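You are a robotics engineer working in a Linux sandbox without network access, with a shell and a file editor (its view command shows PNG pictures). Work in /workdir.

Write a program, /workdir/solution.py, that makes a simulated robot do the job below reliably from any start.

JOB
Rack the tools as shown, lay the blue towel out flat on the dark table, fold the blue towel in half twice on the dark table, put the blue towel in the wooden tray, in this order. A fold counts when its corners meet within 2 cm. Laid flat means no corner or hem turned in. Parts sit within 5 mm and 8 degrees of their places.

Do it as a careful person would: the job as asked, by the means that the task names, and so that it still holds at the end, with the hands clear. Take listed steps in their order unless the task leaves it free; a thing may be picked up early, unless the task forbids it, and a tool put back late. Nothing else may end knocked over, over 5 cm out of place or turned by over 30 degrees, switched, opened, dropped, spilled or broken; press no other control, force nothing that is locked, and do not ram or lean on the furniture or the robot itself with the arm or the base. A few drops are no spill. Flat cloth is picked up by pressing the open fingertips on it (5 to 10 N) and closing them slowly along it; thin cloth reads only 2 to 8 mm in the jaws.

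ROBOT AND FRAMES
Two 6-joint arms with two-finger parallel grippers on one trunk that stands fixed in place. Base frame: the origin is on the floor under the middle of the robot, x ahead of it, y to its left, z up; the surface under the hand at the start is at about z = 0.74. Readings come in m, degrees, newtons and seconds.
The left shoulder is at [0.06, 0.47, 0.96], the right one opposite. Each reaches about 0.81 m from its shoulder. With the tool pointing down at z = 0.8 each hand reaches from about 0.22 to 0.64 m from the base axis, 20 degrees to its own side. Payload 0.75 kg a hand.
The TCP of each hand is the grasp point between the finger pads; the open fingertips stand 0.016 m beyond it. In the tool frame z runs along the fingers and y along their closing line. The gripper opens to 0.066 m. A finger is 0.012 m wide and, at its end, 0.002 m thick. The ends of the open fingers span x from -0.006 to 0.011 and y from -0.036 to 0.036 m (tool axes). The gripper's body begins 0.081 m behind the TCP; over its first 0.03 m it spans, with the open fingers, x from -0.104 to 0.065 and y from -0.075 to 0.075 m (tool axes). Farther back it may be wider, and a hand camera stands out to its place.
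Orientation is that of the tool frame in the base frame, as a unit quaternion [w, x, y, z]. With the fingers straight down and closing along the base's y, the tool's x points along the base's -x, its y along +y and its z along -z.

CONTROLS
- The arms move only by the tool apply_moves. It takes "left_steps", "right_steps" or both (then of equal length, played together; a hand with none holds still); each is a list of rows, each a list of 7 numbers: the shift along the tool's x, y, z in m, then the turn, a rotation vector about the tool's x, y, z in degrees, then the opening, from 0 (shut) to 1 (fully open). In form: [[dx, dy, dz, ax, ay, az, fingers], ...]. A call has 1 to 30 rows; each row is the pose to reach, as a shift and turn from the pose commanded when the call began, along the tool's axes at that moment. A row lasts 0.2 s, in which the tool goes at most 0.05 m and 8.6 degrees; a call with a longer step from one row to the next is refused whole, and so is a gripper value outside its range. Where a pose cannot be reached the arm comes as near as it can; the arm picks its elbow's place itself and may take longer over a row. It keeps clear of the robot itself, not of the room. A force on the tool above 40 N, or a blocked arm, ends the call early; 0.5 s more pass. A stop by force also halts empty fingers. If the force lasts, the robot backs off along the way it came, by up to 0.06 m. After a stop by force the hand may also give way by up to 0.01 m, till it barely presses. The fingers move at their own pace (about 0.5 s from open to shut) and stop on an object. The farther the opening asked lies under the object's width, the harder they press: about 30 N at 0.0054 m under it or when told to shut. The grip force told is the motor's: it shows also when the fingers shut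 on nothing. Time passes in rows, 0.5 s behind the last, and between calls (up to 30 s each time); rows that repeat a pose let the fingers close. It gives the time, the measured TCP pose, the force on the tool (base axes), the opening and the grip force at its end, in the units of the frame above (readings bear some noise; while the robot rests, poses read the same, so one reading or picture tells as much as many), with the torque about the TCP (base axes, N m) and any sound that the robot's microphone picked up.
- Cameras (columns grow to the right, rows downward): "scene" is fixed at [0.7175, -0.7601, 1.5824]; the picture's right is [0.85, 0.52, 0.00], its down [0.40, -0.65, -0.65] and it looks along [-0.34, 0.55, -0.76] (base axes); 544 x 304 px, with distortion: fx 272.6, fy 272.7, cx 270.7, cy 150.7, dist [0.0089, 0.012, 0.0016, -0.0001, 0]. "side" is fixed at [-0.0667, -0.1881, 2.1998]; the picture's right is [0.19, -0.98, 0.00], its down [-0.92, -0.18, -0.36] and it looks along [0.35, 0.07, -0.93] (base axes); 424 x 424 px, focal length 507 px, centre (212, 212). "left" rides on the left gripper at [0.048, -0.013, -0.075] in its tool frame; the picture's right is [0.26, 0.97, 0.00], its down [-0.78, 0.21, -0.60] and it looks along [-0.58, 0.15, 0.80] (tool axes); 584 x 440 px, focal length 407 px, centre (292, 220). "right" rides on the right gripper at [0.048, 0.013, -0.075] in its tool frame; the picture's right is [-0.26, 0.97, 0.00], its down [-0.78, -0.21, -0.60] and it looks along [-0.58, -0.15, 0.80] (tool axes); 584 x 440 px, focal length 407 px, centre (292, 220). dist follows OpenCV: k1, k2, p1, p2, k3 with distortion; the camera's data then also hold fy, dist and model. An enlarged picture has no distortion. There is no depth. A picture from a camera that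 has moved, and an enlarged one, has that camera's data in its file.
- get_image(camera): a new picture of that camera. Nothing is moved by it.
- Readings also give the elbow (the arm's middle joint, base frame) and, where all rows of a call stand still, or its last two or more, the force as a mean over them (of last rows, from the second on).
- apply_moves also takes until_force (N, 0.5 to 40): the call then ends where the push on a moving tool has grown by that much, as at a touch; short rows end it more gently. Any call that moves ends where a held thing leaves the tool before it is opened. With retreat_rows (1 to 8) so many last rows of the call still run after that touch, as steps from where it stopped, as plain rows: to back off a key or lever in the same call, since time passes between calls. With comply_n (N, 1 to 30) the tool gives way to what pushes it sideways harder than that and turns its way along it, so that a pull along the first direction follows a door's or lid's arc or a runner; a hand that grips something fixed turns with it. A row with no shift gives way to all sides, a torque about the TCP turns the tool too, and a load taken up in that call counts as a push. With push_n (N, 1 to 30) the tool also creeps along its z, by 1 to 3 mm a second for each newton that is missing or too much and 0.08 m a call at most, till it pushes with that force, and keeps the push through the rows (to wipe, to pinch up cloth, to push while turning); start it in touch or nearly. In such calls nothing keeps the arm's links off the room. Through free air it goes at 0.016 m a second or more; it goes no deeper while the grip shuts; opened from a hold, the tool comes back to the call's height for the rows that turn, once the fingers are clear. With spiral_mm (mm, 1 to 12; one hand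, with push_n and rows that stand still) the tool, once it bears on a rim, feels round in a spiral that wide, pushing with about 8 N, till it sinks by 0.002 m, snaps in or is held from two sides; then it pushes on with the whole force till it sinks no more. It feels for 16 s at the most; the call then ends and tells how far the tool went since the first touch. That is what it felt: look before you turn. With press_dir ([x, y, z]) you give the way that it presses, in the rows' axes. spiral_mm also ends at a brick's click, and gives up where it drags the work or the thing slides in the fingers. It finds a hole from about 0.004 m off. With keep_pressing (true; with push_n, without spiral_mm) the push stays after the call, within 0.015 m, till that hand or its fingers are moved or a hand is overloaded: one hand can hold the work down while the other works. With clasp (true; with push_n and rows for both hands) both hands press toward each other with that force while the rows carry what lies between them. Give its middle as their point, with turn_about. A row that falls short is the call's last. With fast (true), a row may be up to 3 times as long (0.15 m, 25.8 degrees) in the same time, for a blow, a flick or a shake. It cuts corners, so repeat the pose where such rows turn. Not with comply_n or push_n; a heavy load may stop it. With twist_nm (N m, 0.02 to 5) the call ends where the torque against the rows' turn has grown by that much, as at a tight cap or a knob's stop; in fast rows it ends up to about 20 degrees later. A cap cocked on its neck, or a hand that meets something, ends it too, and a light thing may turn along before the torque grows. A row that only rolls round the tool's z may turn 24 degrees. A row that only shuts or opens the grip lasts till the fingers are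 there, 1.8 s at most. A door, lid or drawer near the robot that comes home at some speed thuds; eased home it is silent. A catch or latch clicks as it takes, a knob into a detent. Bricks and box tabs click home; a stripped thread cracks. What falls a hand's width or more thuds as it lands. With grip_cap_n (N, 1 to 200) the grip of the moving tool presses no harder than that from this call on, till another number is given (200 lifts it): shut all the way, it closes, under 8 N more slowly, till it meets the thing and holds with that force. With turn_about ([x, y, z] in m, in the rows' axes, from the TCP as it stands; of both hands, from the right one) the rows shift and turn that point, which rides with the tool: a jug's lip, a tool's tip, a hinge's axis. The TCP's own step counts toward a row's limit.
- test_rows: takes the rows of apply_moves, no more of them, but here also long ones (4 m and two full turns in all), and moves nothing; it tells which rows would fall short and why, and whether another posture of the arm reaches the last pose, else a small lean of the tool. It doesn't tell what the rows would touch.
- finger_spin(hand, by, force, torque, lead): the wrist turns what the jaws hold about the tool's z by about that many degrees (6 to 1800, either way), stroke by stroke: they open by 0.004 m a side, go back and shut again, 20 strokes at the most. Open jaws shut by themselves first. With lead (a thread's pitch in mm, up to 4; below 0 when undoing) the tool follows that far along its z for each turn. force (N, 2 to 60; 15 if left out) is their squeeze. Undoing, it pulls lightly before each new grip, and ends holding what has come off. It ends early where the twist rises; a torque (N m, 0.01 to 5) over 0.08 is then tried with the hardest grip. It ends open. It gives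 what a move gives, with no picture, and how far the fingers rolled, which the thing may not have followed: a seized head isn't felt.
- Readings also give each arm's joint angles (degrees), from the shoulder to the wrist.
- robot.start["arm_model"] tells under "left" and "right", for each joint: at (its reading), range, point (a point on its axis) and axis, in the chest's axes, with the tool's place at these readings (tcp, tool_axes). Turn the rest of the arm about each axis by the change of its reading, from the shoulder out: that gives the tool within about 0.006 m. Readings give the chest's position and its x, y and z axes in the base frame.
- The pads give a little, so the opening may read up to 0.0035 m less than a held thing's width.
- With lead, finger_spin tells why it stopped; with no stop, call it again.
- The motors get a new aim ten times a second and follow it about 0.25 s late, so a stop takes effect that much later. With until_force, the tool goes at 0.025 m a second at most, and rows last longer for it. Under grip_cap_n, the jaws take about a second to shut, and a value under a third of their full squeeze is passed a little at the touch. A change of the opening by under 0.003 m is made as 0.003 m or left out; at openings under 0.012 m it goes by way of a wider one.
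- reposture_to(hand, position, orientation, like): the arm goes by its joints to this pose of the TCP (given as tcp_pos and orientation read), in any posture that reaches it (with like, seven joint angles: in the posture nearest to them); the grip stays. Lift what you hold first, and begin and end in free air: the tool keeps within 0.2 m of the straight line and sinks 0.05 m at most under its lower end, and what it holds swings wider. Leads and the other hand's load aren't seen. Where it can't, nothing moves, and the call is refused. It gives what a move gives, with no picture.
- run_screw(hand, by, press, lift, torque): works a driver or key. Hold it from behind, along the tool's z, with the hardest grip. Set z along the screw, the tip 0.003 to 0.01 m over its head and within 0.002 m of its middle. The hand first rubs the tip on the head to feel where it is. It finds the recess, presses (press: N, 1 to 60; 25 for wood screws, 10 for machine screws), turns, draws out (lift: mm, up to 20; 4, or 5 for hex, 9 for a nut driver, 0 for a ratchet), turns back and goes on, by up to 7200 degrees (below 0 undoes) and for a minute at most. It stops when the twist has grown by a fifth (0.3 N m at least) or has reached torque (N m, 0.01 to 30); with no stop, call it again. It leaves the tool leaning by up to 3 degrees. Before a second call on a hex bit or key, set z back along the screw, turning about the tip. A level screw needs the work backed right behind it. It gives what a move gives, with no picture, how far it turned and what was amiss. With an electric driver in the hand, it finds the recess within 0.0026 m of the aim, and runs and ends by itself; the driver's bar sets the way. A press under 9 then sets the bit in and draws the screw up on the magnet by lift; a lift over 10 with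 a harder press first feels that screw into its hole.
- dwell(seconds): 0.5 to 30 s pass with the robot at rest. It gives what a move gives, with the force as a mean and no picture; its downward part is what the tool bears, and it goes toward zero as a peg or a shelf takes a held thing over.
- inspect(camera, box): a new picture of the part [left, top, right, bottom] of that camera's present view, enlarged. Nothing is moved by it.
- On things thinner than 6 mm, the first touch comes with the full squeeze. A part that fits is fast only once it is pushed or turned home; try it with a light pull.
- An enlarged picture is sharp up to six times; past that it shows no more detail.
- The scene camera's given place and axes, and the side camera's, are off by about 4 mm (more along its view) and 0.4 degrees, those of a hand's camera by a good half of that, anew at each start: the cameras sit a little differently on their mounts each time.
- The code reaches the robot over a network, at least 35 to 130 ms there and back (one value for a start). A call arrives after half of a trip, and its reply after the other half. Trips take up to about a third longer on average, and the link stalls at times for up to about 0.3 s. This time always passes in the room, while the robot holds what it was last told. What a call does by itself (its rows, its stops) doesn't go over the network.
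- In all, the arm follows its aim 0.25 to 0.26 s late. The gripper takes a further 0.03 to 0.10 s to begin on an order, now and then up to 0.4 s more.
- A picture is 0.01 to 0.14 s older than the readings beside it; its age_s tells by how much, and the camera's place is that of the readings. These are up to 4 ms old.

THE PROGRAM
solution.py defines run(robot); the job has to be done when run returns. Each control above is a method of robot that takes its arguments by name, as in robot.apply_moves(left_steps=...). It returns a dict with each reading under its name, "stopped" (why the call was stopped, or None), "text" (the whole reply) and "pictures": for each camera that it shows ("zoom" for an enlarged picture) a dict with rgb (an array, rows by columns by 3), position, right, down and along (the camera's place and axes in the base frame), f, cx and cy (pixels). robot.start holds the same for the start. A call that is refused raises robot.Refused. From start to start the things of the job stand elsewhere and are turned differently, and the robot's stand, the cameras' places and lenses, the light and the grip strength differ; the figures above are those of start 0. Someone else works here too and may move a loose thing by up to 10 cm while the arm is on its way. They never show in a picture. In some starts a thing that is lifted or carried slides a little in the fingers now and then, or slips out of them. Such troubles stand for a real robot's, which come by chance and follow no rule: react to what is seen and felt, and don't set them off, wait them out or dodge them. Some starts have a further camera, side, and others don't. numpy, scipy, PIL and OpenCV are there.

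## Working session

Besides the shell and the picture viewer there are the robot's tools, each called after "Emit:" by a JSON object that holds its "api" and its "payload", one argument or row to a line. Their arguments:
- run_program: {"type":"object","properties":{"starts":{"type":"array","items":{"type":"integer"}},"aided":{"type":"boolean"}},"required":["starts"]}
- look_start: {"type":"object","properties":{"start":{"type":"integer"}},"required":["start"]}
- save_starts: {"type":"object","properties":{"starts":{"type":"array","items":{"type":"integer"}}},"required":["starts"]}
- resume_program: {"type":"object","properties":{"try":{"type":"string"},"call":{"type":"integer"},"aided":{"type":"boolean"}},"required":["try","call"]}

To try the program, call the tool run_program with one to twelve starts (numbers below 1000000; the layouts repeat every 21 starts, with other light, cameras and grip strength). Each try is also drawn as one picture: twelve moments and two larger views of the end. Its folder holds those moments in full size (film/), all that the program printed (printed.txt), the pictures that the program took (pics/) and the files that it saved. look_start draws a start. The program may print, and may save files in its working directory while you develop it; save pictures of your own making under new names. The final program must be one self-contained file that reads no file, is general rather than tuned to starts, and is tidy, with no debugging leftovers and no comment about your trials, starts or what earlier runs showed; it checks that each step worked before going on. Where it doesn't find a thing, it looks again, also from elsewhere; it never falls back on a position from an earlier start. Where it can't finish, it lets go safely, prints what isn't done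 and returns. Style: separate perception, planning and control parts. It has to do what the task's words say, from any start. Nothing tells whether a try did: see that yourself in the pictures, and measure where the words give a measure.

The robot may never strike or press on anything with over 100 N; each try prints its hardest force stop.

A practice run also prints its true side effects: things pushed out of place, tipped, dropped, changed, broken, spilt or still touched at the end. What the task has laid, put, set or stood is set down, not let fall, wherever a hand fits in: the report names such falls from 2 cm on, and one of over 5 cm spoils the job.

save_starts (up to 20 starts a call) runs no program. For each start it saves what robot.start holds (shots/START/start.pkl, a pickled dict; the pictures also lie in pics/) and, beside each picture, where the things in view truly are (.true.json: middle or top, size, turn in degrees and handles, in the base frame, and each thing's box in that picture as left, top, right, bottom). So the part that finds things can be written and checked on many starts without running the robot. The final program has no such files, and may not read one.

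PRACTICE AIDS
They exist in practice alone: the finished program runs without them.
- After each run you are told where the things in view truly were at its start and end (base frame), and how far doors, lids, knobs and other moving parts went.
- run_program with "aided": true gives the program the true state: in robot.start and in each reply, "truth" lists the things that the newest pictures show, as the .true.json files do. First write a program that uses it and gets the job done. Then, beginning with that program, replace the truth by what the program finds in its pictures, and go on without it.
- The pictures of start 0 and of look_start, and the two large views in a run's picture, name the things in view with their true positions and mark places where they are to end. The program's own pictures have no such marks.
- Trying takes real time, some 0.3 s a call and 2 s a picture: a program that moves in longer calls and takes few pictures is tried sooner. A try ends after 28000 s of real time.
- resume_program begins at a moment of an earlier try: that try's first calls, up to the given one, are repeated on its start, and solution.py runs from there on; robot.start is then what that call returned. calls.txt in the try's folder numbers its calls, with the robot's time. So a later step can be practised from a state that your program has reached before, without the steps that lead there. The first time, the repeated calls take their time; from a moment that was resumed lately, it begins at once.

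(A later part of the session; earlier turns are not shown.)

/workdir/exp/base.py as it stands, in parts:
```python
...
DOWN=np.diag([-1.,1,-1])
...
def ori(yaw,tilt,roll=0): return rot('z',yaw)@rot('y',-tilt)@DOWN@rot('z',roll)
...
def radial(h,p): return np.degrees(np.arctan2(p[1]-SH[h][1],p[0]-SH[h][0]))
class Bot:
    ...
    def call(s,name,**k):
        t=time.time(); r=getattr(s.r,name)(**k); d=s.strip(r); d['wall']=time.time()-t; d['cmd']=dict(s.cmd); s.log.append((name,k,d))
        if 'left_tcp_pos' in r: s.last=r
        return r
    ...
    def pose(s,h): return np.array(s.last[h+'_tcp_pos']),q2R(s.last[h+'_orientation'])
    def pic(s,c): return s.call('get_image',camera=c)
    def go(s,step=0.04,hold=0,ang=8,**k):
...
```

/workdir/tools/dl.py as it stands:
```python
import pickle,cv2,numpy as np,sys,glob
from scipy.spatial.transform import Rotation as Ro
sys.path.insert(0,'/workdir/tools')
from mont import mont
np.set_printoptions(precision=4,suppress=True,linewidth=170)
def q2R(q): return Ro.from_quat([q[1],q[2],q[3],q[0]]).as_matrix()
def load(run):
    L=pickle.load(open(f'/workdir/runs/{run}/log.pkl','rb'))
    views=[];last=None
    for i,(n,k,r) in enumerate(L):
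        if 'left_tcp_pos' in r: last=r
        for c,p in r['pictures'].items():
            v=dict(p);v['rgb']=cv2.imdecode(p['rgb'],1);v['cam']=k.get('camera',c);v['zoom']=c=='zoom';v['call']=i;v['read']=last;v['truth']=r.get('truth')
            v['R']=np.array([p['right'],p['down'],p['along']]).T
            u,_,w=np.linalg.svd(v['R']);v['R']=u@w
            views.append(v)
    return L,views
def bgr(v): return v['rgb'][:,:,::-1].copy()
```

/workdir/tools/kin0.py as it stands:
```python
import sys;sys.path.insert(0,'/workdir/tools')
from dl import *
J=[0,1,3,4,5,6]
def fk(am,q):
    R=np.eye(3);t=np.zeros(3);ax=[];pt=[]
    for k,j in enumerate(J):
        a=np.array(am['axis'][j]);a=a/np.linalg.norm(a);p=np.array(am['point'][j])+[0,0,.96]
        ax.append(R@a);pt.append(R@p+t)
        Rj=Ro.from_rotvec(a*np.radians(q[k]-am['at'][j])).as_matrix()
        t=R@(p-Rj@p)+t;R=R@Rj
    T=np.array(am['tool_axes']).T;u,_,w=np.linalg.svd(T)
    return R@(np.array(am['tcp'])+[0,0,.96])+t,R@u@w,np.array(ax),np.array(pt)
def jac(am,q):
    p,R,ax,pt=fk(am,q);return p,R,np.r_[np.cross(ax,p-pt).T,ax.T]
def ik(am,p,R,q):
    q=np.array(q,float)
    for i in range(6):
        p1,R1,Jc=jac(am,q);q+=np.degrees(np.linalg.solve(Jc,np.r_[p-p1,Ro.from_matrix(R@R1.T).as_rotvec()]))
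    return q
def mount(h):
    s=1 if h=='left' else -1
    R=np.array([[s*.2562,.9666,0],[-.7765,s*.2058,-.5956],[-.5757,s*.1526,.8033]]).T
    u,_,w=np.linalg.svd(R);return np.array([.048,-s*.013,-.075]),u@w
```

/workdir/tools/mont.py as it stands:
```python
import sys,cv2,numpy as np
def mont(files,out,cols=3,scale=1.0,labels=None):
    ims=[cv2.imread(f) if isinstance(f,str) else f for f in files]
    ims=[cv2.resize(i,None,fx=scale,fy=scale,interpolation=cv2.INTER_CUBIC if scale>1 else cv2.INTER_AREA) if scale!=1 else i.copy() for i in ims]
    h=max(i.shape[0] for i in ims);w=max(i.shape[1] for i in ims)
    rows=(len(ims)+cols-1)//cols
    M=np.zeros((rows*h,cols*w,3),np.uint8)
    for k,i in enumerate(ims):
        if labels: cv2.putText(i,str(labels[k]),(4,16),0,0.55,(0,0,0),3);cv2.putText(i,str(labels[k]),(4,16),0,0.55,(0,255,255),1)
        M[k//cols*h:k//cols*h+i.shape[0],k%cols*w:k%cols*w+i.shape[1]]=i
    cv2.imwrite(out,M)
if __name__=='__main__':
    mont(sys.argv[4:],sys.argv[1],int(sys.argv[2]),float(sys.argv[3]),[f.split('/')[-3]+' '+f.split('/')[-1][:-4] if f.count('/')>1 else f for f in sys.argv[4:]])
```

```bash
cd /workdir; export OMP_NUM_THREADS=1 OPENBLAS_NUM_THREADS=1; cat > tools/fit0.py <<'E'
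import sys;sys.path.insert(0,'tools')
from kin0 import *
from scipy.optimize import least_squares
def grav(am,q):
    p,R,ax,pt=fk(am,q)
    w=pt[4];C=[((pt[1]+pt[2])/2,.79,1),((pt[2]+pt[3])/2,.32,2),((pt[3]+w)/2,.41,3),(w+.04*R[:,2],.12,4),(p-.11*R[:,2]-.02*R[:,0],.85,5)]
    return np.array([sum(np.dot(np.cross(c-pt[j],[0,0,-9.81*m]),ax[j]) for c,m,k in C if k>=j) for j in range(6)])
for run in ['004_start0','004_start1','004_start4','004_start13']:
    L,V=load(run);V=[v for v in V[4:-1] if v['cam'] in('left','right')]
    P,R,cnt,M=pickle.load(open(f'runs/{run}/ba.pkl','rb'))
    AM=L[0][2]['arm_model'];D=[];prev={}
    for v,p,r,c in zip(V,P,R,cnt):
        h=v['cam'];am=AM[h];mp,mR=mount(h)
        q=np.array(v['read'][h+'_joint angles'])[J];Rr=v['R']@mR.T;pr=v['position']-Rr@mp
        q=ik(am,pr,Rr,q);sg=np.sign(q-prev.get(h,np.array(am['at'])[J]));prev[h]=q
        if c>=150: D.append((h,q,p,r,grav(am,q),sg))
    for mode in (0,1,2,3):
        def f(x,ret=False):
            out=[];G=Ro.from_rotvec([0,0,x[2]]).as_matrix()
            for h,q,p,r,g,sg in D:
                y=x[4:34] if h=='left' else x[34:64];mp,mR=mount(h)
                dq=y[:6]+(mode>=1)*y[12:18]*g+(mode==2)*y[18:24]*sg+(mode==3)*y[24:30]*np.tanh(g/.1)
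                pt,Rt,_,_=fk(AM[h],q+dq)
                Rc=Rt@Ro.from_rotvec(y[9:12],degrees=True).as_matrix()@mR;pc=pt+Rt@(mp+y[6:9]*1e-3)
                c0=np.array([.45,0,.74]);pb=c0+G@(p-c0)*(1+x[3])+[x[0],x[1],0];rb=G@r
                # point on the table seen along the axis, and the turn
                t=(.74-pb[2])/rb[2,2];X=pb+rb[:,2]*t
                Xm=pc+Rc[:,2]*t
                out.append(np.r_[(X-Xm)*1e3,Ro.from_matrix(rb@Rc.T).as_rotvec(degrees=True)*3])
            out=np.array(out)
            if ret: return out
            pri=np.tile(np.r_[[5]*6,[2]*3,[.25]*3,[1]*6,[.3]*6,[.3]*6],2)
            return np.r_[out.ravel(),x[4:]/pri*.5]
        s=least_squares(f,np.zeros(64),x_scale='jac',max_nfev=8);o=f(s.x,True)
        print(run,mode,'rms',(o.std(0)/[1,1,1,3,3,3]).round(2),'gauge',s.x[:4])
        if mode>=1:
          for y in (s.x[4:34],s.x[34:]): print('   off',y[:6].round(1),'mount',y[6:12].round(1),'sag',y[12:18].round(2),y[18:24].round(2) if mode==2 else y[24:].round(2) if mode==3 else '')
E
python3 tools/fit0.py
```

```text
004_start0 0 rms [4.12 4.48 4.45 0.89 1.65 0.55] gauge [ 0.0017  0.0053 -0.0096  0.0034]
004_start0 1 rms [3.8  4.92 4.15 0.91 1.61 0.53] gauge [ 0.0017  0.0053 -0.0094  0.0032]
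   off [0.5 0.  0.1 2.3 0.1 0.6] mount [-0.  -0.9 -0.5  1.1  0.1 -0.5] sag [ 0.    0.01  0.01  3.75  1.31 -1.14] 
   off [-0.  -0.1 -0.1 -1.4 -0.2 -0.5] mount [ 0.2  0.1  0.1  0.8 -0.2 -0.4] sag [-0.   -0.01 -0.03 -0.73 -0.37  0.03] 
004_start0 2 rms [3.38 4.46 4.   0.91 1.63 0.74] gauge [ 0.0015  0.0052 -0.009   0.003 ]
   off [0.5 0.  0.  2.2 0.1 0.7] mount [ 0.5 -0.9 -0.2  1.1  0.2 -0.5] sag [ 0.    0.01  0.01  3.98  1.02 -0.41] [-0.05  0.03 -0.05 -0.14 -0.11  0.72]
   off [-0.  -0.1 -0.1 -1.4 -0.2 -0.6] mount [ 0.1  0.1  0.   0.9 -0.2 -0.4] sag [ 0.   -0.01 -0.02 -0.93 -0.3  -0.12] [ 0.07  0.    0.01  0.05 -0.04 -0.31]
004_start0 3 rms [3.77 4.95 4.15 0.91 1.61 0.54] gauge [ 0.0017  0.0053 -0.0093  0.0032]
   off [0.5 0.  0.  2.3 0.1 0.6] mount [-0.1 -0.9 -0.6  1.1  0.  -0.5] sag [ 0.    0.01  0.01  3.16  0.99 -1.13] [-0.    0.02  0.04  0.14  0.11 -1.  ]
   off [-0.  -0.1 -0.1 -1.4 -0.2 -0.5] mount [ 0.2  0.1  0.3  0.8 -0.1 -0.4] sag [ 0.   -0.01 -0.02 -0.55 -0.29  0.02] [ 0.   -0.06 -0.08 -0.02 -0.    0.02]
004_start1 0 rms [0.18 0.19 0.38 0.06 0.05 0.03] gauge [ 0.0016 -0.0014 -0.0029 -0.0018]
004_start1 1 rms [0.16 0.15 0.35 0.06 0.05 0.04] gauge [ 0.0019 -0.0016 -0.003  -0.0014]
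   off [ 0.3  0.3 -0.1  0.1 -1.  -3.5] mount [-0.1 -0.9  0.2 -0.1  0.1  0.2] sag [-0.   -0.02 -0.02  0.11 -0.02 -0.01] 
   off [ 0.   0.2  0.2 -0.8 -0.5  0.2] mount [-0.8 -1.2  0.3  0.1  0.2  0. ] sag [-0.   -0.01 -0.06 -0.02 -0.    0.01] 
004_start1 2 rms [0.16 0.15 0.32 0.06 0.05 0.04] gauge [ 0.0019 -0.0015 -0.0028 -0.0012]
   off [ 0.3  0.3 -0.1  0.  -1.  -3.5] mount [-0.1 -0.9  0.2 -0.1  0.1  0.2] sag [-0.   -0.03 -0.02  0.11  0.02 -0.01] [ 0.01  0.01  0.   -0.    0.01  0.  ]
   off [ 0.   0.1  0.2 -0.8 -0.5  0.2] mount [-0.8 -1.3  0.3  0.1  0.2  0. ] sag [ 0.   -0.   -0.07 -0.1  -0.1   0.01] [-0.    0.    0.02 -0.01  0.    0.  ]
004_start1 3 rms [0.16 0.14 0.34 0.06 0.05 0.04] gauge [ 0.0019 -0.0016 -0.0031 -0.0013]
   off [ 0.3  0.2 -0.1  0.1 -1.  -3.5] mount [-0.1 -0.9  0.2 -0.1  0.1  0.2] sag [-0.   -0.02 -0.02  0.18 -0.09 -0.01] [-0.    0.07 -0.04 -0.01  0.01 -0.01]
   off [ 0.   0.1  0.2 -0.8 -0.5  0.2] mount [-0.8 -1.2  0.3  0.1  0.2  0. ] sag [ 0.   -0.01 -0.06  0.11  0.1   0.01] [ 0.    0.03  0.04 -0.02 -0.02  0.01]
004_start4 0 rms [0.16 0.17 0.28 0.07 0.07 0.08] gauge [0.0023 0.0011 0.0028 0.0039]
004_start4 1 rms [0.15 0.17 0.29 0.07 0.07 0.08] gauge [0.0031 0.0001 0.0008 0.0034]
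   off [-1.6  0.3 -0.3  4.2 -1.4 -1.7] mount [-0.2 -0.1  0.3  0.  -0.1  0. ] sag [ 0.   -0.07  0.05 -0.38 -0.1  -0.  ] 
   off [ 0.5  0.1 -0.2 -1.6 -1.  -1.9] mount [ 1.5  0.1 -0.4  0.1 -0.  -0. ] sag [-0.    0.01 -0.01  0.2   0.15  0.01] 
004_start4 2 rms [0.13 0.17 0.28 0.07 0.06 0.08] gauge [0.0031 0.0001 0.0008 0.0035]
   off [-1.5  0.3 -0.3  4.2 -1.4 -1.7] mount [-0.2 -0.1  0.2  0.  -0.1  0. ] sag [-0.   -0.06  0.04 -0.38 -0.09 -0.  ] [-0.01 -0.   -0.    0.01  0.01  0.  ]
   off [ 0.5  0.  -0.1 -1.5 -1.  -1.9] mount [ 1.5  0.1 -0.4  0.1 -0.  -0. ] sag [-0.    0.01 -0.04  0.2   0.17  0.  ] [ 0.01 -0.01 -0.    0.    0.    0.  ]
004_start4 3 rms [0.14 0.17 0.29 0.07 0.06 0.08] gauge [0.0031 0.0001 0.0009 0.0034]
   off [-1.5  0.3 -0.4  4.1 -1.4 -1.7] mount [-0.  -0.1  0.2  0.  -0.1  0. ] sag [-0.   -0.07  0.06 -0.17 -0.11 -0.  ] [ 0.    0.   -0.   -0.09 -0.01 -0.  ]
   off [ 0.5  0.  -0.2 -1.6 -1.  -1.9] mount [ 1.5  0.1 -0.4  0.1 -0.  -0. ] sag [ 0.    0.01 -0.01  0.23 -0.01  0.01] [-0.    0.   -0.   -0.    0.03  0.01]
004_start13 0 rms [4.49 3.   3.52 1.04 0.82 0.47] gauge [ 0.0006  0.0003 -0.0007  0.0017]
004_start13 1 rms [4.39 2.99 3.43 1.04 0.79 0.46] gauge [ 0.0006  0.0003 -0.0003  0.0011]
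   off [-0.  -0.   0.1  0.9  0.3 -1.2] mount [ 1.9  1.2 -0.3  0.6  0.1  0.8] sag [-0.   -0.    0.02  0.41  0.01 -2.03] 
   off [-0.1  0.3  0.1  2.7  1.1 -0.1] mount [-2.7  0.2  0.1  0.5  0.3 -0.1] sag [-0.    0.06 -0.01 -0.95 -0.39 -1.68] 
004_start13 2 rms [4.1  3.08 3.5  1.01 0.74 0.45] gauge [ 0.0005  0.0005 -0.0008  0.0006]
   off [-0.   0.   0.1  0.9  0.3 -1.2] mount [ 2.   1.2 -0.2  0.6  0.1  0.8] sag [-0.   -0.    0.02  0.37  0.04 -2.01] [ 0.01 -0.01 -0.   -0.03  0.02  0.07]
   off [-0.1  0.3  0.1  2.7  1.1 -0.1] mount [-3.1  0.1 -0.1  0.5  0.2 -0.1] sag [ 0.    0.06  0.    0.14  0.03 -1.77] [-0.03  0.06 -0.    0.27  0.22  0.06]
004_start13 3 rms [4.38 2.98 3.42 1.03 0.78 0.44] gauge [ 0.0005  0.0004 -0.0001  0.0008]
   off [-0.  -0.   0.1  0.9  0.2 -1.2] mount [ 2.   1.1 -0.3  0.6  0.1  0.8] sag [ 0.   -0.    0.02  0.11  0.17 -1.32] [ 0.   -0.01  0.08  0.06 -0.04 -1.15]
   off [-0.1  0.3  0.1  2.8  1.1 -0.1] mount [-2.7  0.2 -0.4  0.5  0.3 -0.1] sag [ 0.    0.05 -0.02 -1.62 -0.88 -0.99] [-0.    0.26  0.06  0.1   0.2  -0.38]
```

```bash
cd /workdir; export OMP_NUM_THREADS=1 OPENBLAS_NUM_THREADS=1; sed -i "s/s=least_squares(f,np.zeros(64),x_scale='jac',max_nfev=8)/s=least_squares(f,np.zeros(64),method='lm',max_nfev=400)/; s/for mode in (0,1,2,3)/for mode in (0,2)/; s/'004_start1','004_start4',//" tools/fit0.py; python3 tools/fit0.py
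```

```text
004_start0 0 rms [0.48 0.61 0.99 0.09 0.12 0.06] gauge [0.0006 0.0031 0.0058 0.0052]
004_start0 2 rms [0.41 0.48 0.82 0.07 0.11 0.07] gauge [-0.0007  0.0029  0.0058  0.0035]
   off [-2.4 -0.   1.8  6.6  1.2 -0.1] mount [-0.4  0.7  1.7  0.1  0.  -0. ] sag [ 0.   -0.04 -0.45  0.61  0.66  0.03] [-0.    0.04 -0.06 -0.01  0.03 -0.06]
   off [ 1.5 -0.4  0.2 -4.1 -1.2  0.1] mount [ 1.6  0.4 -0.1  0.1 -0.   0. ] sag [ 0.    0.05  0.02 -0.11  0.15 -0.  ] [-0.01 -0.03 -0.04 -0.01 -0.    0.  ]
004_start13 0 rms [3.62 2.1  2.84 0.29 0.68 0.18] gauge [ 0.0004  0.0004 -0.0018  0.0037]
004_start13 2 rms [3.3  1.73 2.28 0.23 0.36 0.19] gauge [-0.0019 -0.0038 -0.0066  0.0073]
   off [-0.5  0.1 -0.   1.7  0.8 -3. ] mount [ 1.8 -0.  -0.7  0.2 -0.1  0. ] sag [ 0.   -0.   -0.06  0.64  0.1  -0.27] [-0.    0.   -0.01  0.02 -0.    0.01]
   off [-2.3 -1.7  9.2  5.   3.6 -2.4] mount [-2.  -2.3  6.5  0.4  0.4  0. ] sag [ 0.    0.22 -2.33 -2.   -2.02  1.97] [-0.03 -0.05 -0.07  0.01 -0.13 -0.13]
```

```bash
cd /workdir; export OMP_NUM_THREADS=1 OPENBLAS_NUM_THREADS=1; grep -c STOP runs/004*/printed.txt; sed -e "s/for mode in (0,2)/for mode in (0,)/; s/method='lm',max_nfev=400/loss='cauchy',x_scale=np.r_[[.001]*4,[1]*60],max_nfev=40/" tools/fit0.py > /tmp/f.py; cat >> /tmp/f.py <<'E'
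        print(s.x[4:16].round(1),s.x[34:46].round(1))
        for d,e in zip(D,o):
            if abs(e).max()>1.2: print(d[0],d[1].round(),e.round(1))
E
python3 /tmp/f.py; python3 - <<'E'
import sys;sys.path.insert(0,'tools')
from dl import *
L,V=load('004_start13')
print([round(r['wall'],1) for n,k,r in L[1:20]])
print([(r['t'],len(k['left_steps'])) for n,k,r in L[1:30] if 't' in r])
L,V=load('004_start1')
print([(r['t'],len(k['left_steps'])) for n,k,r in L[1:30] if 't' in r])
import collections
E=[np.r_[np.array(r[h+'_tcp_pos'])-r['cmd'][h][0],Ro.from_matrix(q2R(r[h+'_orientation'])@r['cmd'][h][1].T).as_rotvec(degrees=True)/1e3]*1e3 for n,k,r in L[1:] if 't' in r for h in('left','right')]
print(np.mean(E,0),np.std(E,0),np.abs(E).max(0))
E
```

```text
runs/004_start0/printed.txt:0
runs/004_start1/printed.txt:0
runs/004_start13/printed.txt:0
runs/004_start4/printed.txt:0
004_start0 0 rms [0.48 0.66 0.98 0.09 0.12 0.07] gauge [0.0008 0.0031 0.0056 0.0051]
[-2.5 -0.1 -0.4  6.6  1.3 -0.3 -0.3  0.9  0.8  0.1  0.1 -0. ] [ 1.4  0.3 -0.1 -4.1 -1.1  0.1  2.3  0.3 -1.1  0.1 -0.1  0. ]
left [ -4.   5.  93.  -3. 104. -10.] [ 0.5  1.3 -2.3  0.1  0.4 -0.3]
left [48.  9. 97.  3. 75. 80.] [ 0.7 -0.1  1.5 -0.4 -0.1 -0.2]
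right [ 38.  34.  74.   4.  71. 117.] [-0.3 -1.2 -0.9 -0.1 -0.7  0.1]
left [  9.   4. 108.  -7.  62.  49.] [ 0.8 -1.3 -1.4 -0.5  0.2 -0.4]
left [-10.  16.  87.  16.  77.  89.] [-1.1  0.3 -2.  -0.6  1.4 -0.5]
left [-1. 18. 87. -1. 69. 16.] [-0.  -1.9 -2.7 -0.6  0.3 -0.4]
left [24.  4. 88. 11. 88. 89.] [ 0.2  1.6 -0.2 -0.3  0.5 -0.2]
left [13. 11. 80.  1. 88. -7.] [-0.3 -0.2 -1.2 -0.2  0.5  0.1]
left [42.  8. 88.  0. 77. -0.] [-0.3 -0.3  2.1 -0.8 -0.1  0.1]
004_start13 0 rms [4.62 1.8  3.49 0.23 0.72 0.13] gauge [-0.0031 -0.0051 -0.0087  0.0062]
[-0.3  0.1 -0.3  1.7  0.8 -2.9  1.7 -0.  -0.5  0.2 -0.1  0. ] [-2.3 -0.2  0.1  4.9  2.9 -2.4 -1.6 -1.8  5.1  0.   0.3  0. ]
right [  6.  32.  81.   6.  62. -45.] [-0.5  1.  -0.1  1.3  0.6  0.4]
right [ 29.   1. 103.   6.  84.  41.] [ 0.1 -1.4  0.1 -0.  -0.4 -0.3]
right [  9.  72. -20.  10. 106. 134.] [-3.1  6.9 -8.4  2.3  8.4 -2.2]
right [ 10.  60.   4.  12.  94. 125.] [-18.3  -2.9 -13.3  -0.6   5.7  -0. ]
right [ 18.  41.  41.  -3.  72. 175.] [ 8.6  2.1  7.5  1.  -3.8  0.4]
right [ 21.  62.   3.  -4. 100. 165.] [-19.5  -7.1 -12.2  -2.4   7.5  -0.2]
[2.7, 1.1, 0.8, 2.5, 0.9, 0.7, 3.0, 1.2, 0.6, 4.9, 0.9, 0.7, 4.8, 1.2, 0.7, 2.8, 1.0, 0.7, 2.9]
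[(2.4, 9), (4.8, 8), (7.7, 11), (12.5, 20), (17.1, 19), (19.7, 9), (22.6, 11), (28.0, 23), (30.1, 24), (31.2, 11)]
[(2.6, 10), (5.4, 9), (8.2, 9), (12.8, 18), (17.7, 20), (21.6, 14), (24.8, 11), (29.3, 18), (33.3, 15), (37.5, 16)]
[-0.2987  0.4366 -2.6829 -0.1215  0.414  -0.0383] [1.2649 1.3496 4.0065 0.6428 0.5298 0.2796] [ 3.006   2.9923 11.7452  1.383   1.7655  0.6583]
```

```bash
cd /workdir; python3 - <<'E'
import sys;sys.path.insert(0,'tools')
from dl import *
L,V=load('004_start13')
for i,(n,k,r) in enumerate(L):
    if 't' in r and i:
        ex={a:b for a,b in r.items() if not a.startswith(('left_','right_','chest','truth','text','pictures','cmd','wall')) and 'joints allow' not in a}
        print(i,len(k['left_steps']),ex,[((np.array(r[h+'_tcp_pos'])-r['cmd'][h][0])*1e3).round() for h in('left','right')],r['right_joint angles'])
print(L[25][2]['text'])
E
```

```text
1 9 {'stopped': None, 't': 2.4} [array([ 0., -1., -4.]), array([-2., -3.,  0.])] [35.6, 24.7, 0.0, 92.6, -2.5, 52.6, 12.8]
4 8 {'stopped': None, 't': 4.8} [array([ 1., -0., -2.]), array([-2.,  0., -2.])] [6.2, 31.7, 0.0, 81.6, 5.6, 61.9, -45.0]
7 11 {'stopped': None, 't': 7.7} [array([-3.,  1.,  1.]), array([ 2.,  1., -3.])] [28.8, 0.8, 0.0, 102.9, 6.0, 83.5, 40.9]
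10 20 {'stopped': None, 't': 12.5} [array([ 2., -2., -3.]), array([-2., -0.,  0.])] [24.6, 34.3, 0.0, 70.4, -1.7, 75.8, -86.2]
13 19 {'stopped': None, 't': 17.1} [array([-4.,  2., -1.]), array([-1.,  2., -9.])] [14.9, 27.5, 0.0, 91.7, -6.8, 53.2, 37.1]
16 9 {'stopped': None, 't': 19.7} [array([-1.,  2.,  1.]), array([ 1.,  3., -4.])] [2.5, 15.5, 0.0, 101.9, -4.7, 76.8, -19.1]
19 11 {'stopped': None, 't': 22.6} [array([ 2., -2., -3.]), array([-1., -0.,  0.])] [37.4, 38.5, 0.0, 60.5, 1.4, 72.7, -10.0]
22 23 {'stopped': None, 't': 28.0} [array([-3., -0., -3.]), array([ 1.,  0., -6.])] [-12.0, 9.9, 0.0, 104.0, 20.7, 62.8, 97.8]
25 24 {'stopped': None, 't': 30.1, 'right hand out of reach, approached as far as the arm can': 'row 7 (row 7: joint 6 at its end (1 is at the shoulder); short by 0.003 m and 2.0 degrees)'} [array([134., 133.,  25.]), array([  39., -202.,    1.])] [7.1, 2.4, 0.0, 113.7, 6.9, 49.0, 175.2]
28 11 {'stopped': None, 't': 31.2, 'right hand out of reach, approached as far as the arm can': 'row 1 (row 1: joint 6 at its end (1 is at the shoulder); short by 0.023 m and 7.0 degrees)'} [array([-37.,  -1.,  -6.]), array([-55.,  -6., -14.])] [7.1, 2.4, 0.0, 113.7, 7.1, 49.0, 175.1]
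31 11 {'stopped': None, 't': 34.1} [array([-51., -12.,  -0.]), array([-124.,    8.,  -22.])] [13.2, -0.9, 0.0, 121.3, -2.9, 44.9, 143.1]
34 11 {'stopped': None, 't': 37.0} [array([ 89., -66.,   2.]), array([295., 211.,  69.])] [16.1, 30.7, 0.0, 54.8, 3.4, 72.0, 124.8]
37 11 {'stopped': None, 't': 38.8, 'left hand out of reach, approached as far as the arm can': 'row 5 (row 5: joint 5 at its end (1 is at the shoulder); short by 0.018 m and 7.0 degrees)'} [array([ 94.,  70., -12.]), array([160., 122.,  50.])] [13.9, 19.1, 0.0, 82.6, 5.4, 53.4, 149.9]
40 10 {'stopped': None, 't': 40.5, 'right hand out of reach, approached as far as the arm can': 'row 3 (row 3: joint 6 at its end (1 is at the shoulder); short by 0.005 m and 3.0 degrees)'} [array([136.,  47., -39.]), array([ 76., 184.,  69.])] [17.3, 13.1, 0.0, 98.1, -0.9, 36.0, 175.5]
43 15 {'stopped': None, 't': 42.7, 'right hand out of reach, approached as far as the arm can': 'row 6 (row 6: the arm is stretched; short by 0.028 m and 8.0 degrees)'} [array([107.,  11., -27.]), array([ 357., -148.,   56.])] [9.4, 55.0, 0.0, 14.1, 10.4, 88.5, 130.6]
46 12 {'stopped': None, 't': 43.8, 'right hand out of reach, approached as far as the arm can': 'row 2 (row 2: the arm is stretched; short by 0.016 m and 8.0 degrees)'} [array([ 131., -120.,    6.]), array([325.,  32.,  85.])] [10.3, 54.7, 0.0, 14.5, 11.9, 88.2, 123.8]
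49 16 {'stopped': None, 't': 46.0, 'right hand out of reach, approached as far as the arm can': 'row 7 (row 7: joint 6 at its end (1 is at the shoulder); short by 0.009 m and 8.0 degrees)'} [array([ 102., -100.,  -42.]), array([222.,  51.,  37.])] [18.0, 40.9, 0.0, 41.5, -2.6, 71.2, 175.0]
52 7 {'stopped': None, 't': 48.2} [array([ 119., -107.,  -28.]), array([ 24., 292.,  22.])] [33.5, 38.2, 0.0, 53.6, -6.4, 68.0, 169.9]
55 10 {'stopped': None, 't': 49.8, 'right hand out of reach, approached as far as the arm can': 'row 4 (row 4: the arm is stretched; short by 0.03 m and 3.0 degrees)'} [array([ 108., -129.,  -22.]), array([291., -25.,  53.])] [21.5, 57.1, 0.0, 14.4, -4.1, 94.1, 165.2]
58 16 {'stopped': None, 't': 52.2, 'left hand out of reach, approached as far as the arm can': 'row 8 (row 8: joint 5 at its end (1 is at the shoulder); short by 0.008 m and 3.0 degrees)'} [array([  18., -169.,  -18.]), array([199., -32.,  -4.])] [20.1, 32.8, 0.0, 56.2, 3.2, 72.5, 100.4]
61 22 {'stopped': None, 't': 53.2, 'left hand out of reach, approached as far as the arm can': 'row 1 (row 1: joint 5 at its end (1 is at the shoulder); short by 0.015 m and 5.0 degrees)'} [array([126., 116., -32.]), array([219., 208.,  28.])] [20.7, 32.8, 0.0, 56.3, 2.6, 70.6, 108.4]
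64 11 {'stopped': None, 't': 54.1, 'left hand out of reach, approached as far as the arm can': 'row 1 (row 1: joint 5 at its end (1 is at the shoulder); short by 0.025 m and 7.0 degrees)'} [array([ 54., -84., -84.]), array([249., 229., 100.])] [20.9, 32.8, 0.0, 57.0, 2.2, 69.0, 109.6]
t: 30.1
left_tcp_pos: [0.4728, 0.4381, 1.0152]
left_orientation: [-0.075, -0.612, 0.787, -0.027]
left_force: [6.9, 0.4, 1.1]
left_wrist_torque: [-0.01, 0.02, 0.03]
left_gripper_width: 0.066
left_finger_force: 0.1
left_joint angles: [0.6, 14.1, 0.0, 80.5, 7.9, 90.3, 76.1]
left_elbow: [0.1911, 0.469, 1.236]
right_tcp_pos: [0.4478, -0.4031, 0.9333]
right_orientation: [-0.053, 0.988, 0.069, 0.128]
right_force: [3.3, 0.0, -1.8]
right_wrist_torque: [0.05, -0.1, -0.01]
right_gripper_width: 0.066
right_finger_force: 0.0
right_joint angles: [7.1, 2.4, 0.0, 113.7, 6.9, 49.0, 175.2]
right_elbow: [0.131, -0.461, 1.257]
right hand out of reach, approached as far as the arm can: row 7 (row 7: joint 6 at its end (1 is at the shoulder); short by 0.003 m and 2.0 degrees)
left joints allow a turn about the tool's z of: [250.0, -100.0]
right joints allow a turn about the tool's z of: [0.0, -350.0]
chest position: [-0.0, -0.0001, 0.9601]
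chest axes: [[1.0, 0.0, 0.0], [0.0, 1.0, 0.0], [0.0, 0.0, 1.0]]
```

```bash
cd /workdir; python3 - <<'E'
import sys;sys.path.insert(0,'tools')
from dl import *
L,V=load('004_start4');A=[bgr(v)[::-1,::-1] for v in V if v['cam']=='left'][1:9]
L,V=load('004_start1');A+=[bgr(v)[::-1,::-1] for v in V if v['cam']=='left'][1:9]
mont(A,'view/a.png',4,.75)
E
```

```text
(no output)
```

View /workdir/view/a.png

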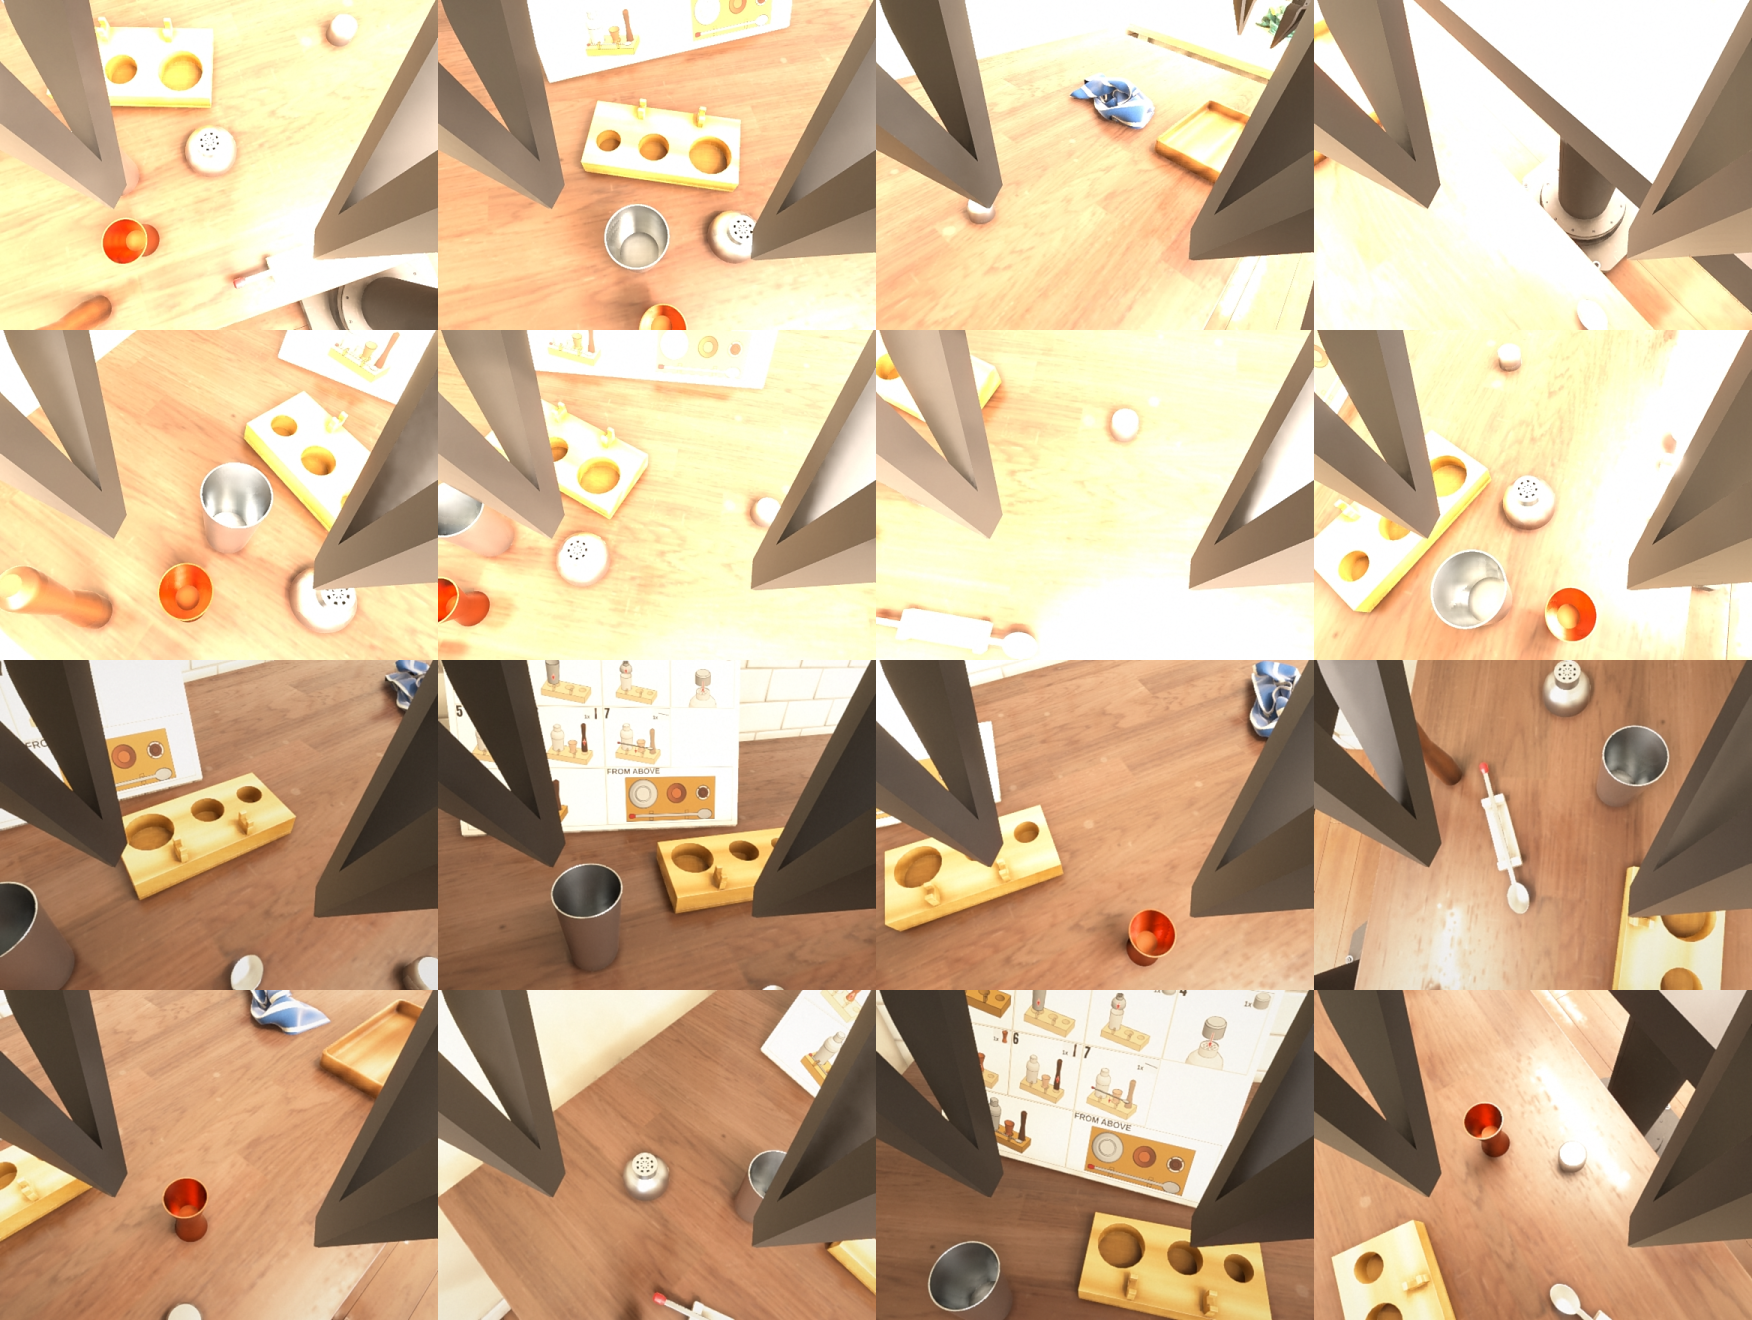

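```bash
cd /workdir; cat > exp/ctl.py <<'E'
def main(b):
    h='right';F=open('o.txt','w')
    def sh(tag):
        r=b.last;p,R=b.pose(h)
        print(f"{tag:12s} t {r['t']:5.1f} pos {(p*1e3).round(1)} err {((p-b.cmd[h][0])*1e3).round(1)} rot {Ro.from_matrix(R@b.cmd[h][1].T).as_rotvec(degrees=True).round(1)} F {r[h+'_force']} {r.get(h+'_mean force','')} w {r[h+'_gripper_width']} {r['stopped']}",{k:v for k,v in r.items() if not k.startswith(('left_','right_','chest','truth','text','pictures','stopped')) and 'joints allow' not in k and k!='t'},file=F)
    b.pic('left');b.call('inspect',camera='left',box=[0,0,584,440]);b.call('inspect',camera='left',box=[170,0,420,190]);b.call('inspect',camera='left',box=[250,50,330,110])
    p=np.array([.47,-.02,.85]);R=ori(radial(h,p),10)
    b.go(left=([.35,.45,1.05],DOWN),right=(p,R));sh('arrive')
    for i in range(3): b.call('dwell',seconds=.5);sh('dwell')
    for ax in range(3):
        for d in (1,2,4,6,8,6,4,2,0,-2,-4,0):
            q=p.copy();q[ax]+=d*1e-3;b.go(right=(q,R),hold=2);sh(f'ax{ax} {d}')
    b.go(right=(p-[0,0,.07],R),hold=2);sh('low')
    b.go(right=(p-[0,0,.12],R),step=.004,until_force=5);sh('touch5');print(b.last['text'],file=F)
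    b.cmd[h]=(b.pose(h)[0],R)
    b.go(right=(None,R),hold=2);sh('hold')
    for i in range(4): b.go(right=(b.cmd[h][0]-[0,0,.002],R),hold=2);sh('deeper')
    for i in range(6): b.go(right=(b.cmd[h][0]+[0,0,.003],R),hold=2);sh('up')
    b.go(right=(p,R),hold=3);sh('back')
    b.call('reposture_to',hand=h,position=list(p),orientation=list(Ro.from_matrix(R).as_quat()[[3,0,1,2]]));b.cmd[h]=(p,R);sh('repost')
    b.go(right=(p-[0,0,.08],R),hold=2);sh('low')
    b.go(right=(None,R),hold=9,push_n=7);sh('push7');print(b.last['text'],file=F)
    b.cmd[h]=(b.pose(h)[0],R)
    b.go(right=(None,R),hold=2);sh('hold')
    b.go(right=(p,R),hold=3);sh('back')
    b.call('reposture_to',hand=h,position=list(p),orientation=list(Ro.from_matrix(R).as_quat()[[3,0,1,2]]));b.cmd[h]=(p,R);sh('repost')
    # pictures of the right gripper
    p=np.array([.42,-.05,.93])
    b.go(right=(p,DOWN),left=([.42,.16,1.0],ori(-90,50)),hold=2)
    for yaw in (0,45,90,135,180):
        b.go(right=(p,ori(yaw,0)),hold=2);b.pic('left')
    b.go(right=(p,ori(90,0),0),hold=5);b.pic('left');b.pic('right');sh('shut')
    b.go(right=(p,ori(0,0),0),hold=5);b.pic('left')
    F.close()
E
cat exp/base.py exp/ctl.py > solution.py
```

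```text
(no output)
```

Emit:
{"api": "run_program", "payload": {
  "starts": [4]
}}

```text
start 4: the program ran to its end; ended at 95 s after 80 calls; force stops 0; side effects: none; picture: runs/005_start4/film.png
truly, at the start (base frame, m): tool stand middle [0.583, 0.441, 0.766], turned 70.0 degrees; small shaker middle [0.453, 0.499, 0.789], turned -90.0 degrees; copper jigger middle [0.37, 0.49, 0.776], turned -103.0 degrees; walnut muddler middle [0.312, 0.558, 0.816], turned -27.0 degrees; short bar spoon middle [0.292, 0.31, 0.757], turned -90.0 degrees; strainer top middle [0.447, 0.381, 0.764], turned 92.0 degrees; shaker cap middle [0.551, 0.163, 0.751], turned 43.0 degrees; blue towel middle [0.629, -0.228, 0.762], its own corners [[0.642, -0.298, 0.748], [0.732, -0.254, 0.741], [0.711, -0.175, 0.741], [0.541, -0.28, 0.741]], 20% lying open; dark table top [0.63, 0.05, 0.74], turned -90.0 degrees; wooden tray top [0.367, -0.27, 0.746], turned -90.0 degrees; spoon rest middle [0.292, 0.315, 0.748], turned -90.0 degrees; wooden tray middle [0.367, -0.27, 0.755], turned -90.0 degrees
truly, at the end (base frame, m): tool stand middle [0.583, 0.441, 0.766], turned 70.0 degrees; small shaker middle [0.453, 0.499, 0.789], turned -90.0 degrees; copper jigger middle [0.37, 0.49, 0.776], turned -103.0 degrees; walnut muddler middle [0.312, 0.558, 0.816], turned -27.0 degrees; short bar spoon middle [0.292, 0.31, 0.757], turned -90.0 degrees; strainer top middle [0.447, 0.381, 0.764], turned 92.0 degrees; shaker cap middle [0.551, 0.163, 0.751], turned 43.0 degrees; blue towel middle [0.629, -0.228, 0.762], its own corners [[0.642, -0.298, 0.748], [0.732, -0.254, 0.741], [0.711, -0.175, 0.741], [0.541, -0.28, 0.741]], 20% lying open; dark table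 top [0.63, 0.05, 0.74], turned -90.0 degrees; wooden tray top [0.367, -0.27, 0.746], turned -90.0 degrees; wooden tray middle [0.367, -0.27, 0.755], turned -90.0 degrees; spoon rest middle [0.292, 0.315, 0.748], turned -90.0 degrees
STOPPED stopped in row 9 (right hand): the force on the tool changed by as much as was asked; the commanded pose now lies on the row's line, as far along as the tool got
wall 118.86152148246765 sim 95.2 now 1798296673.3253896
```

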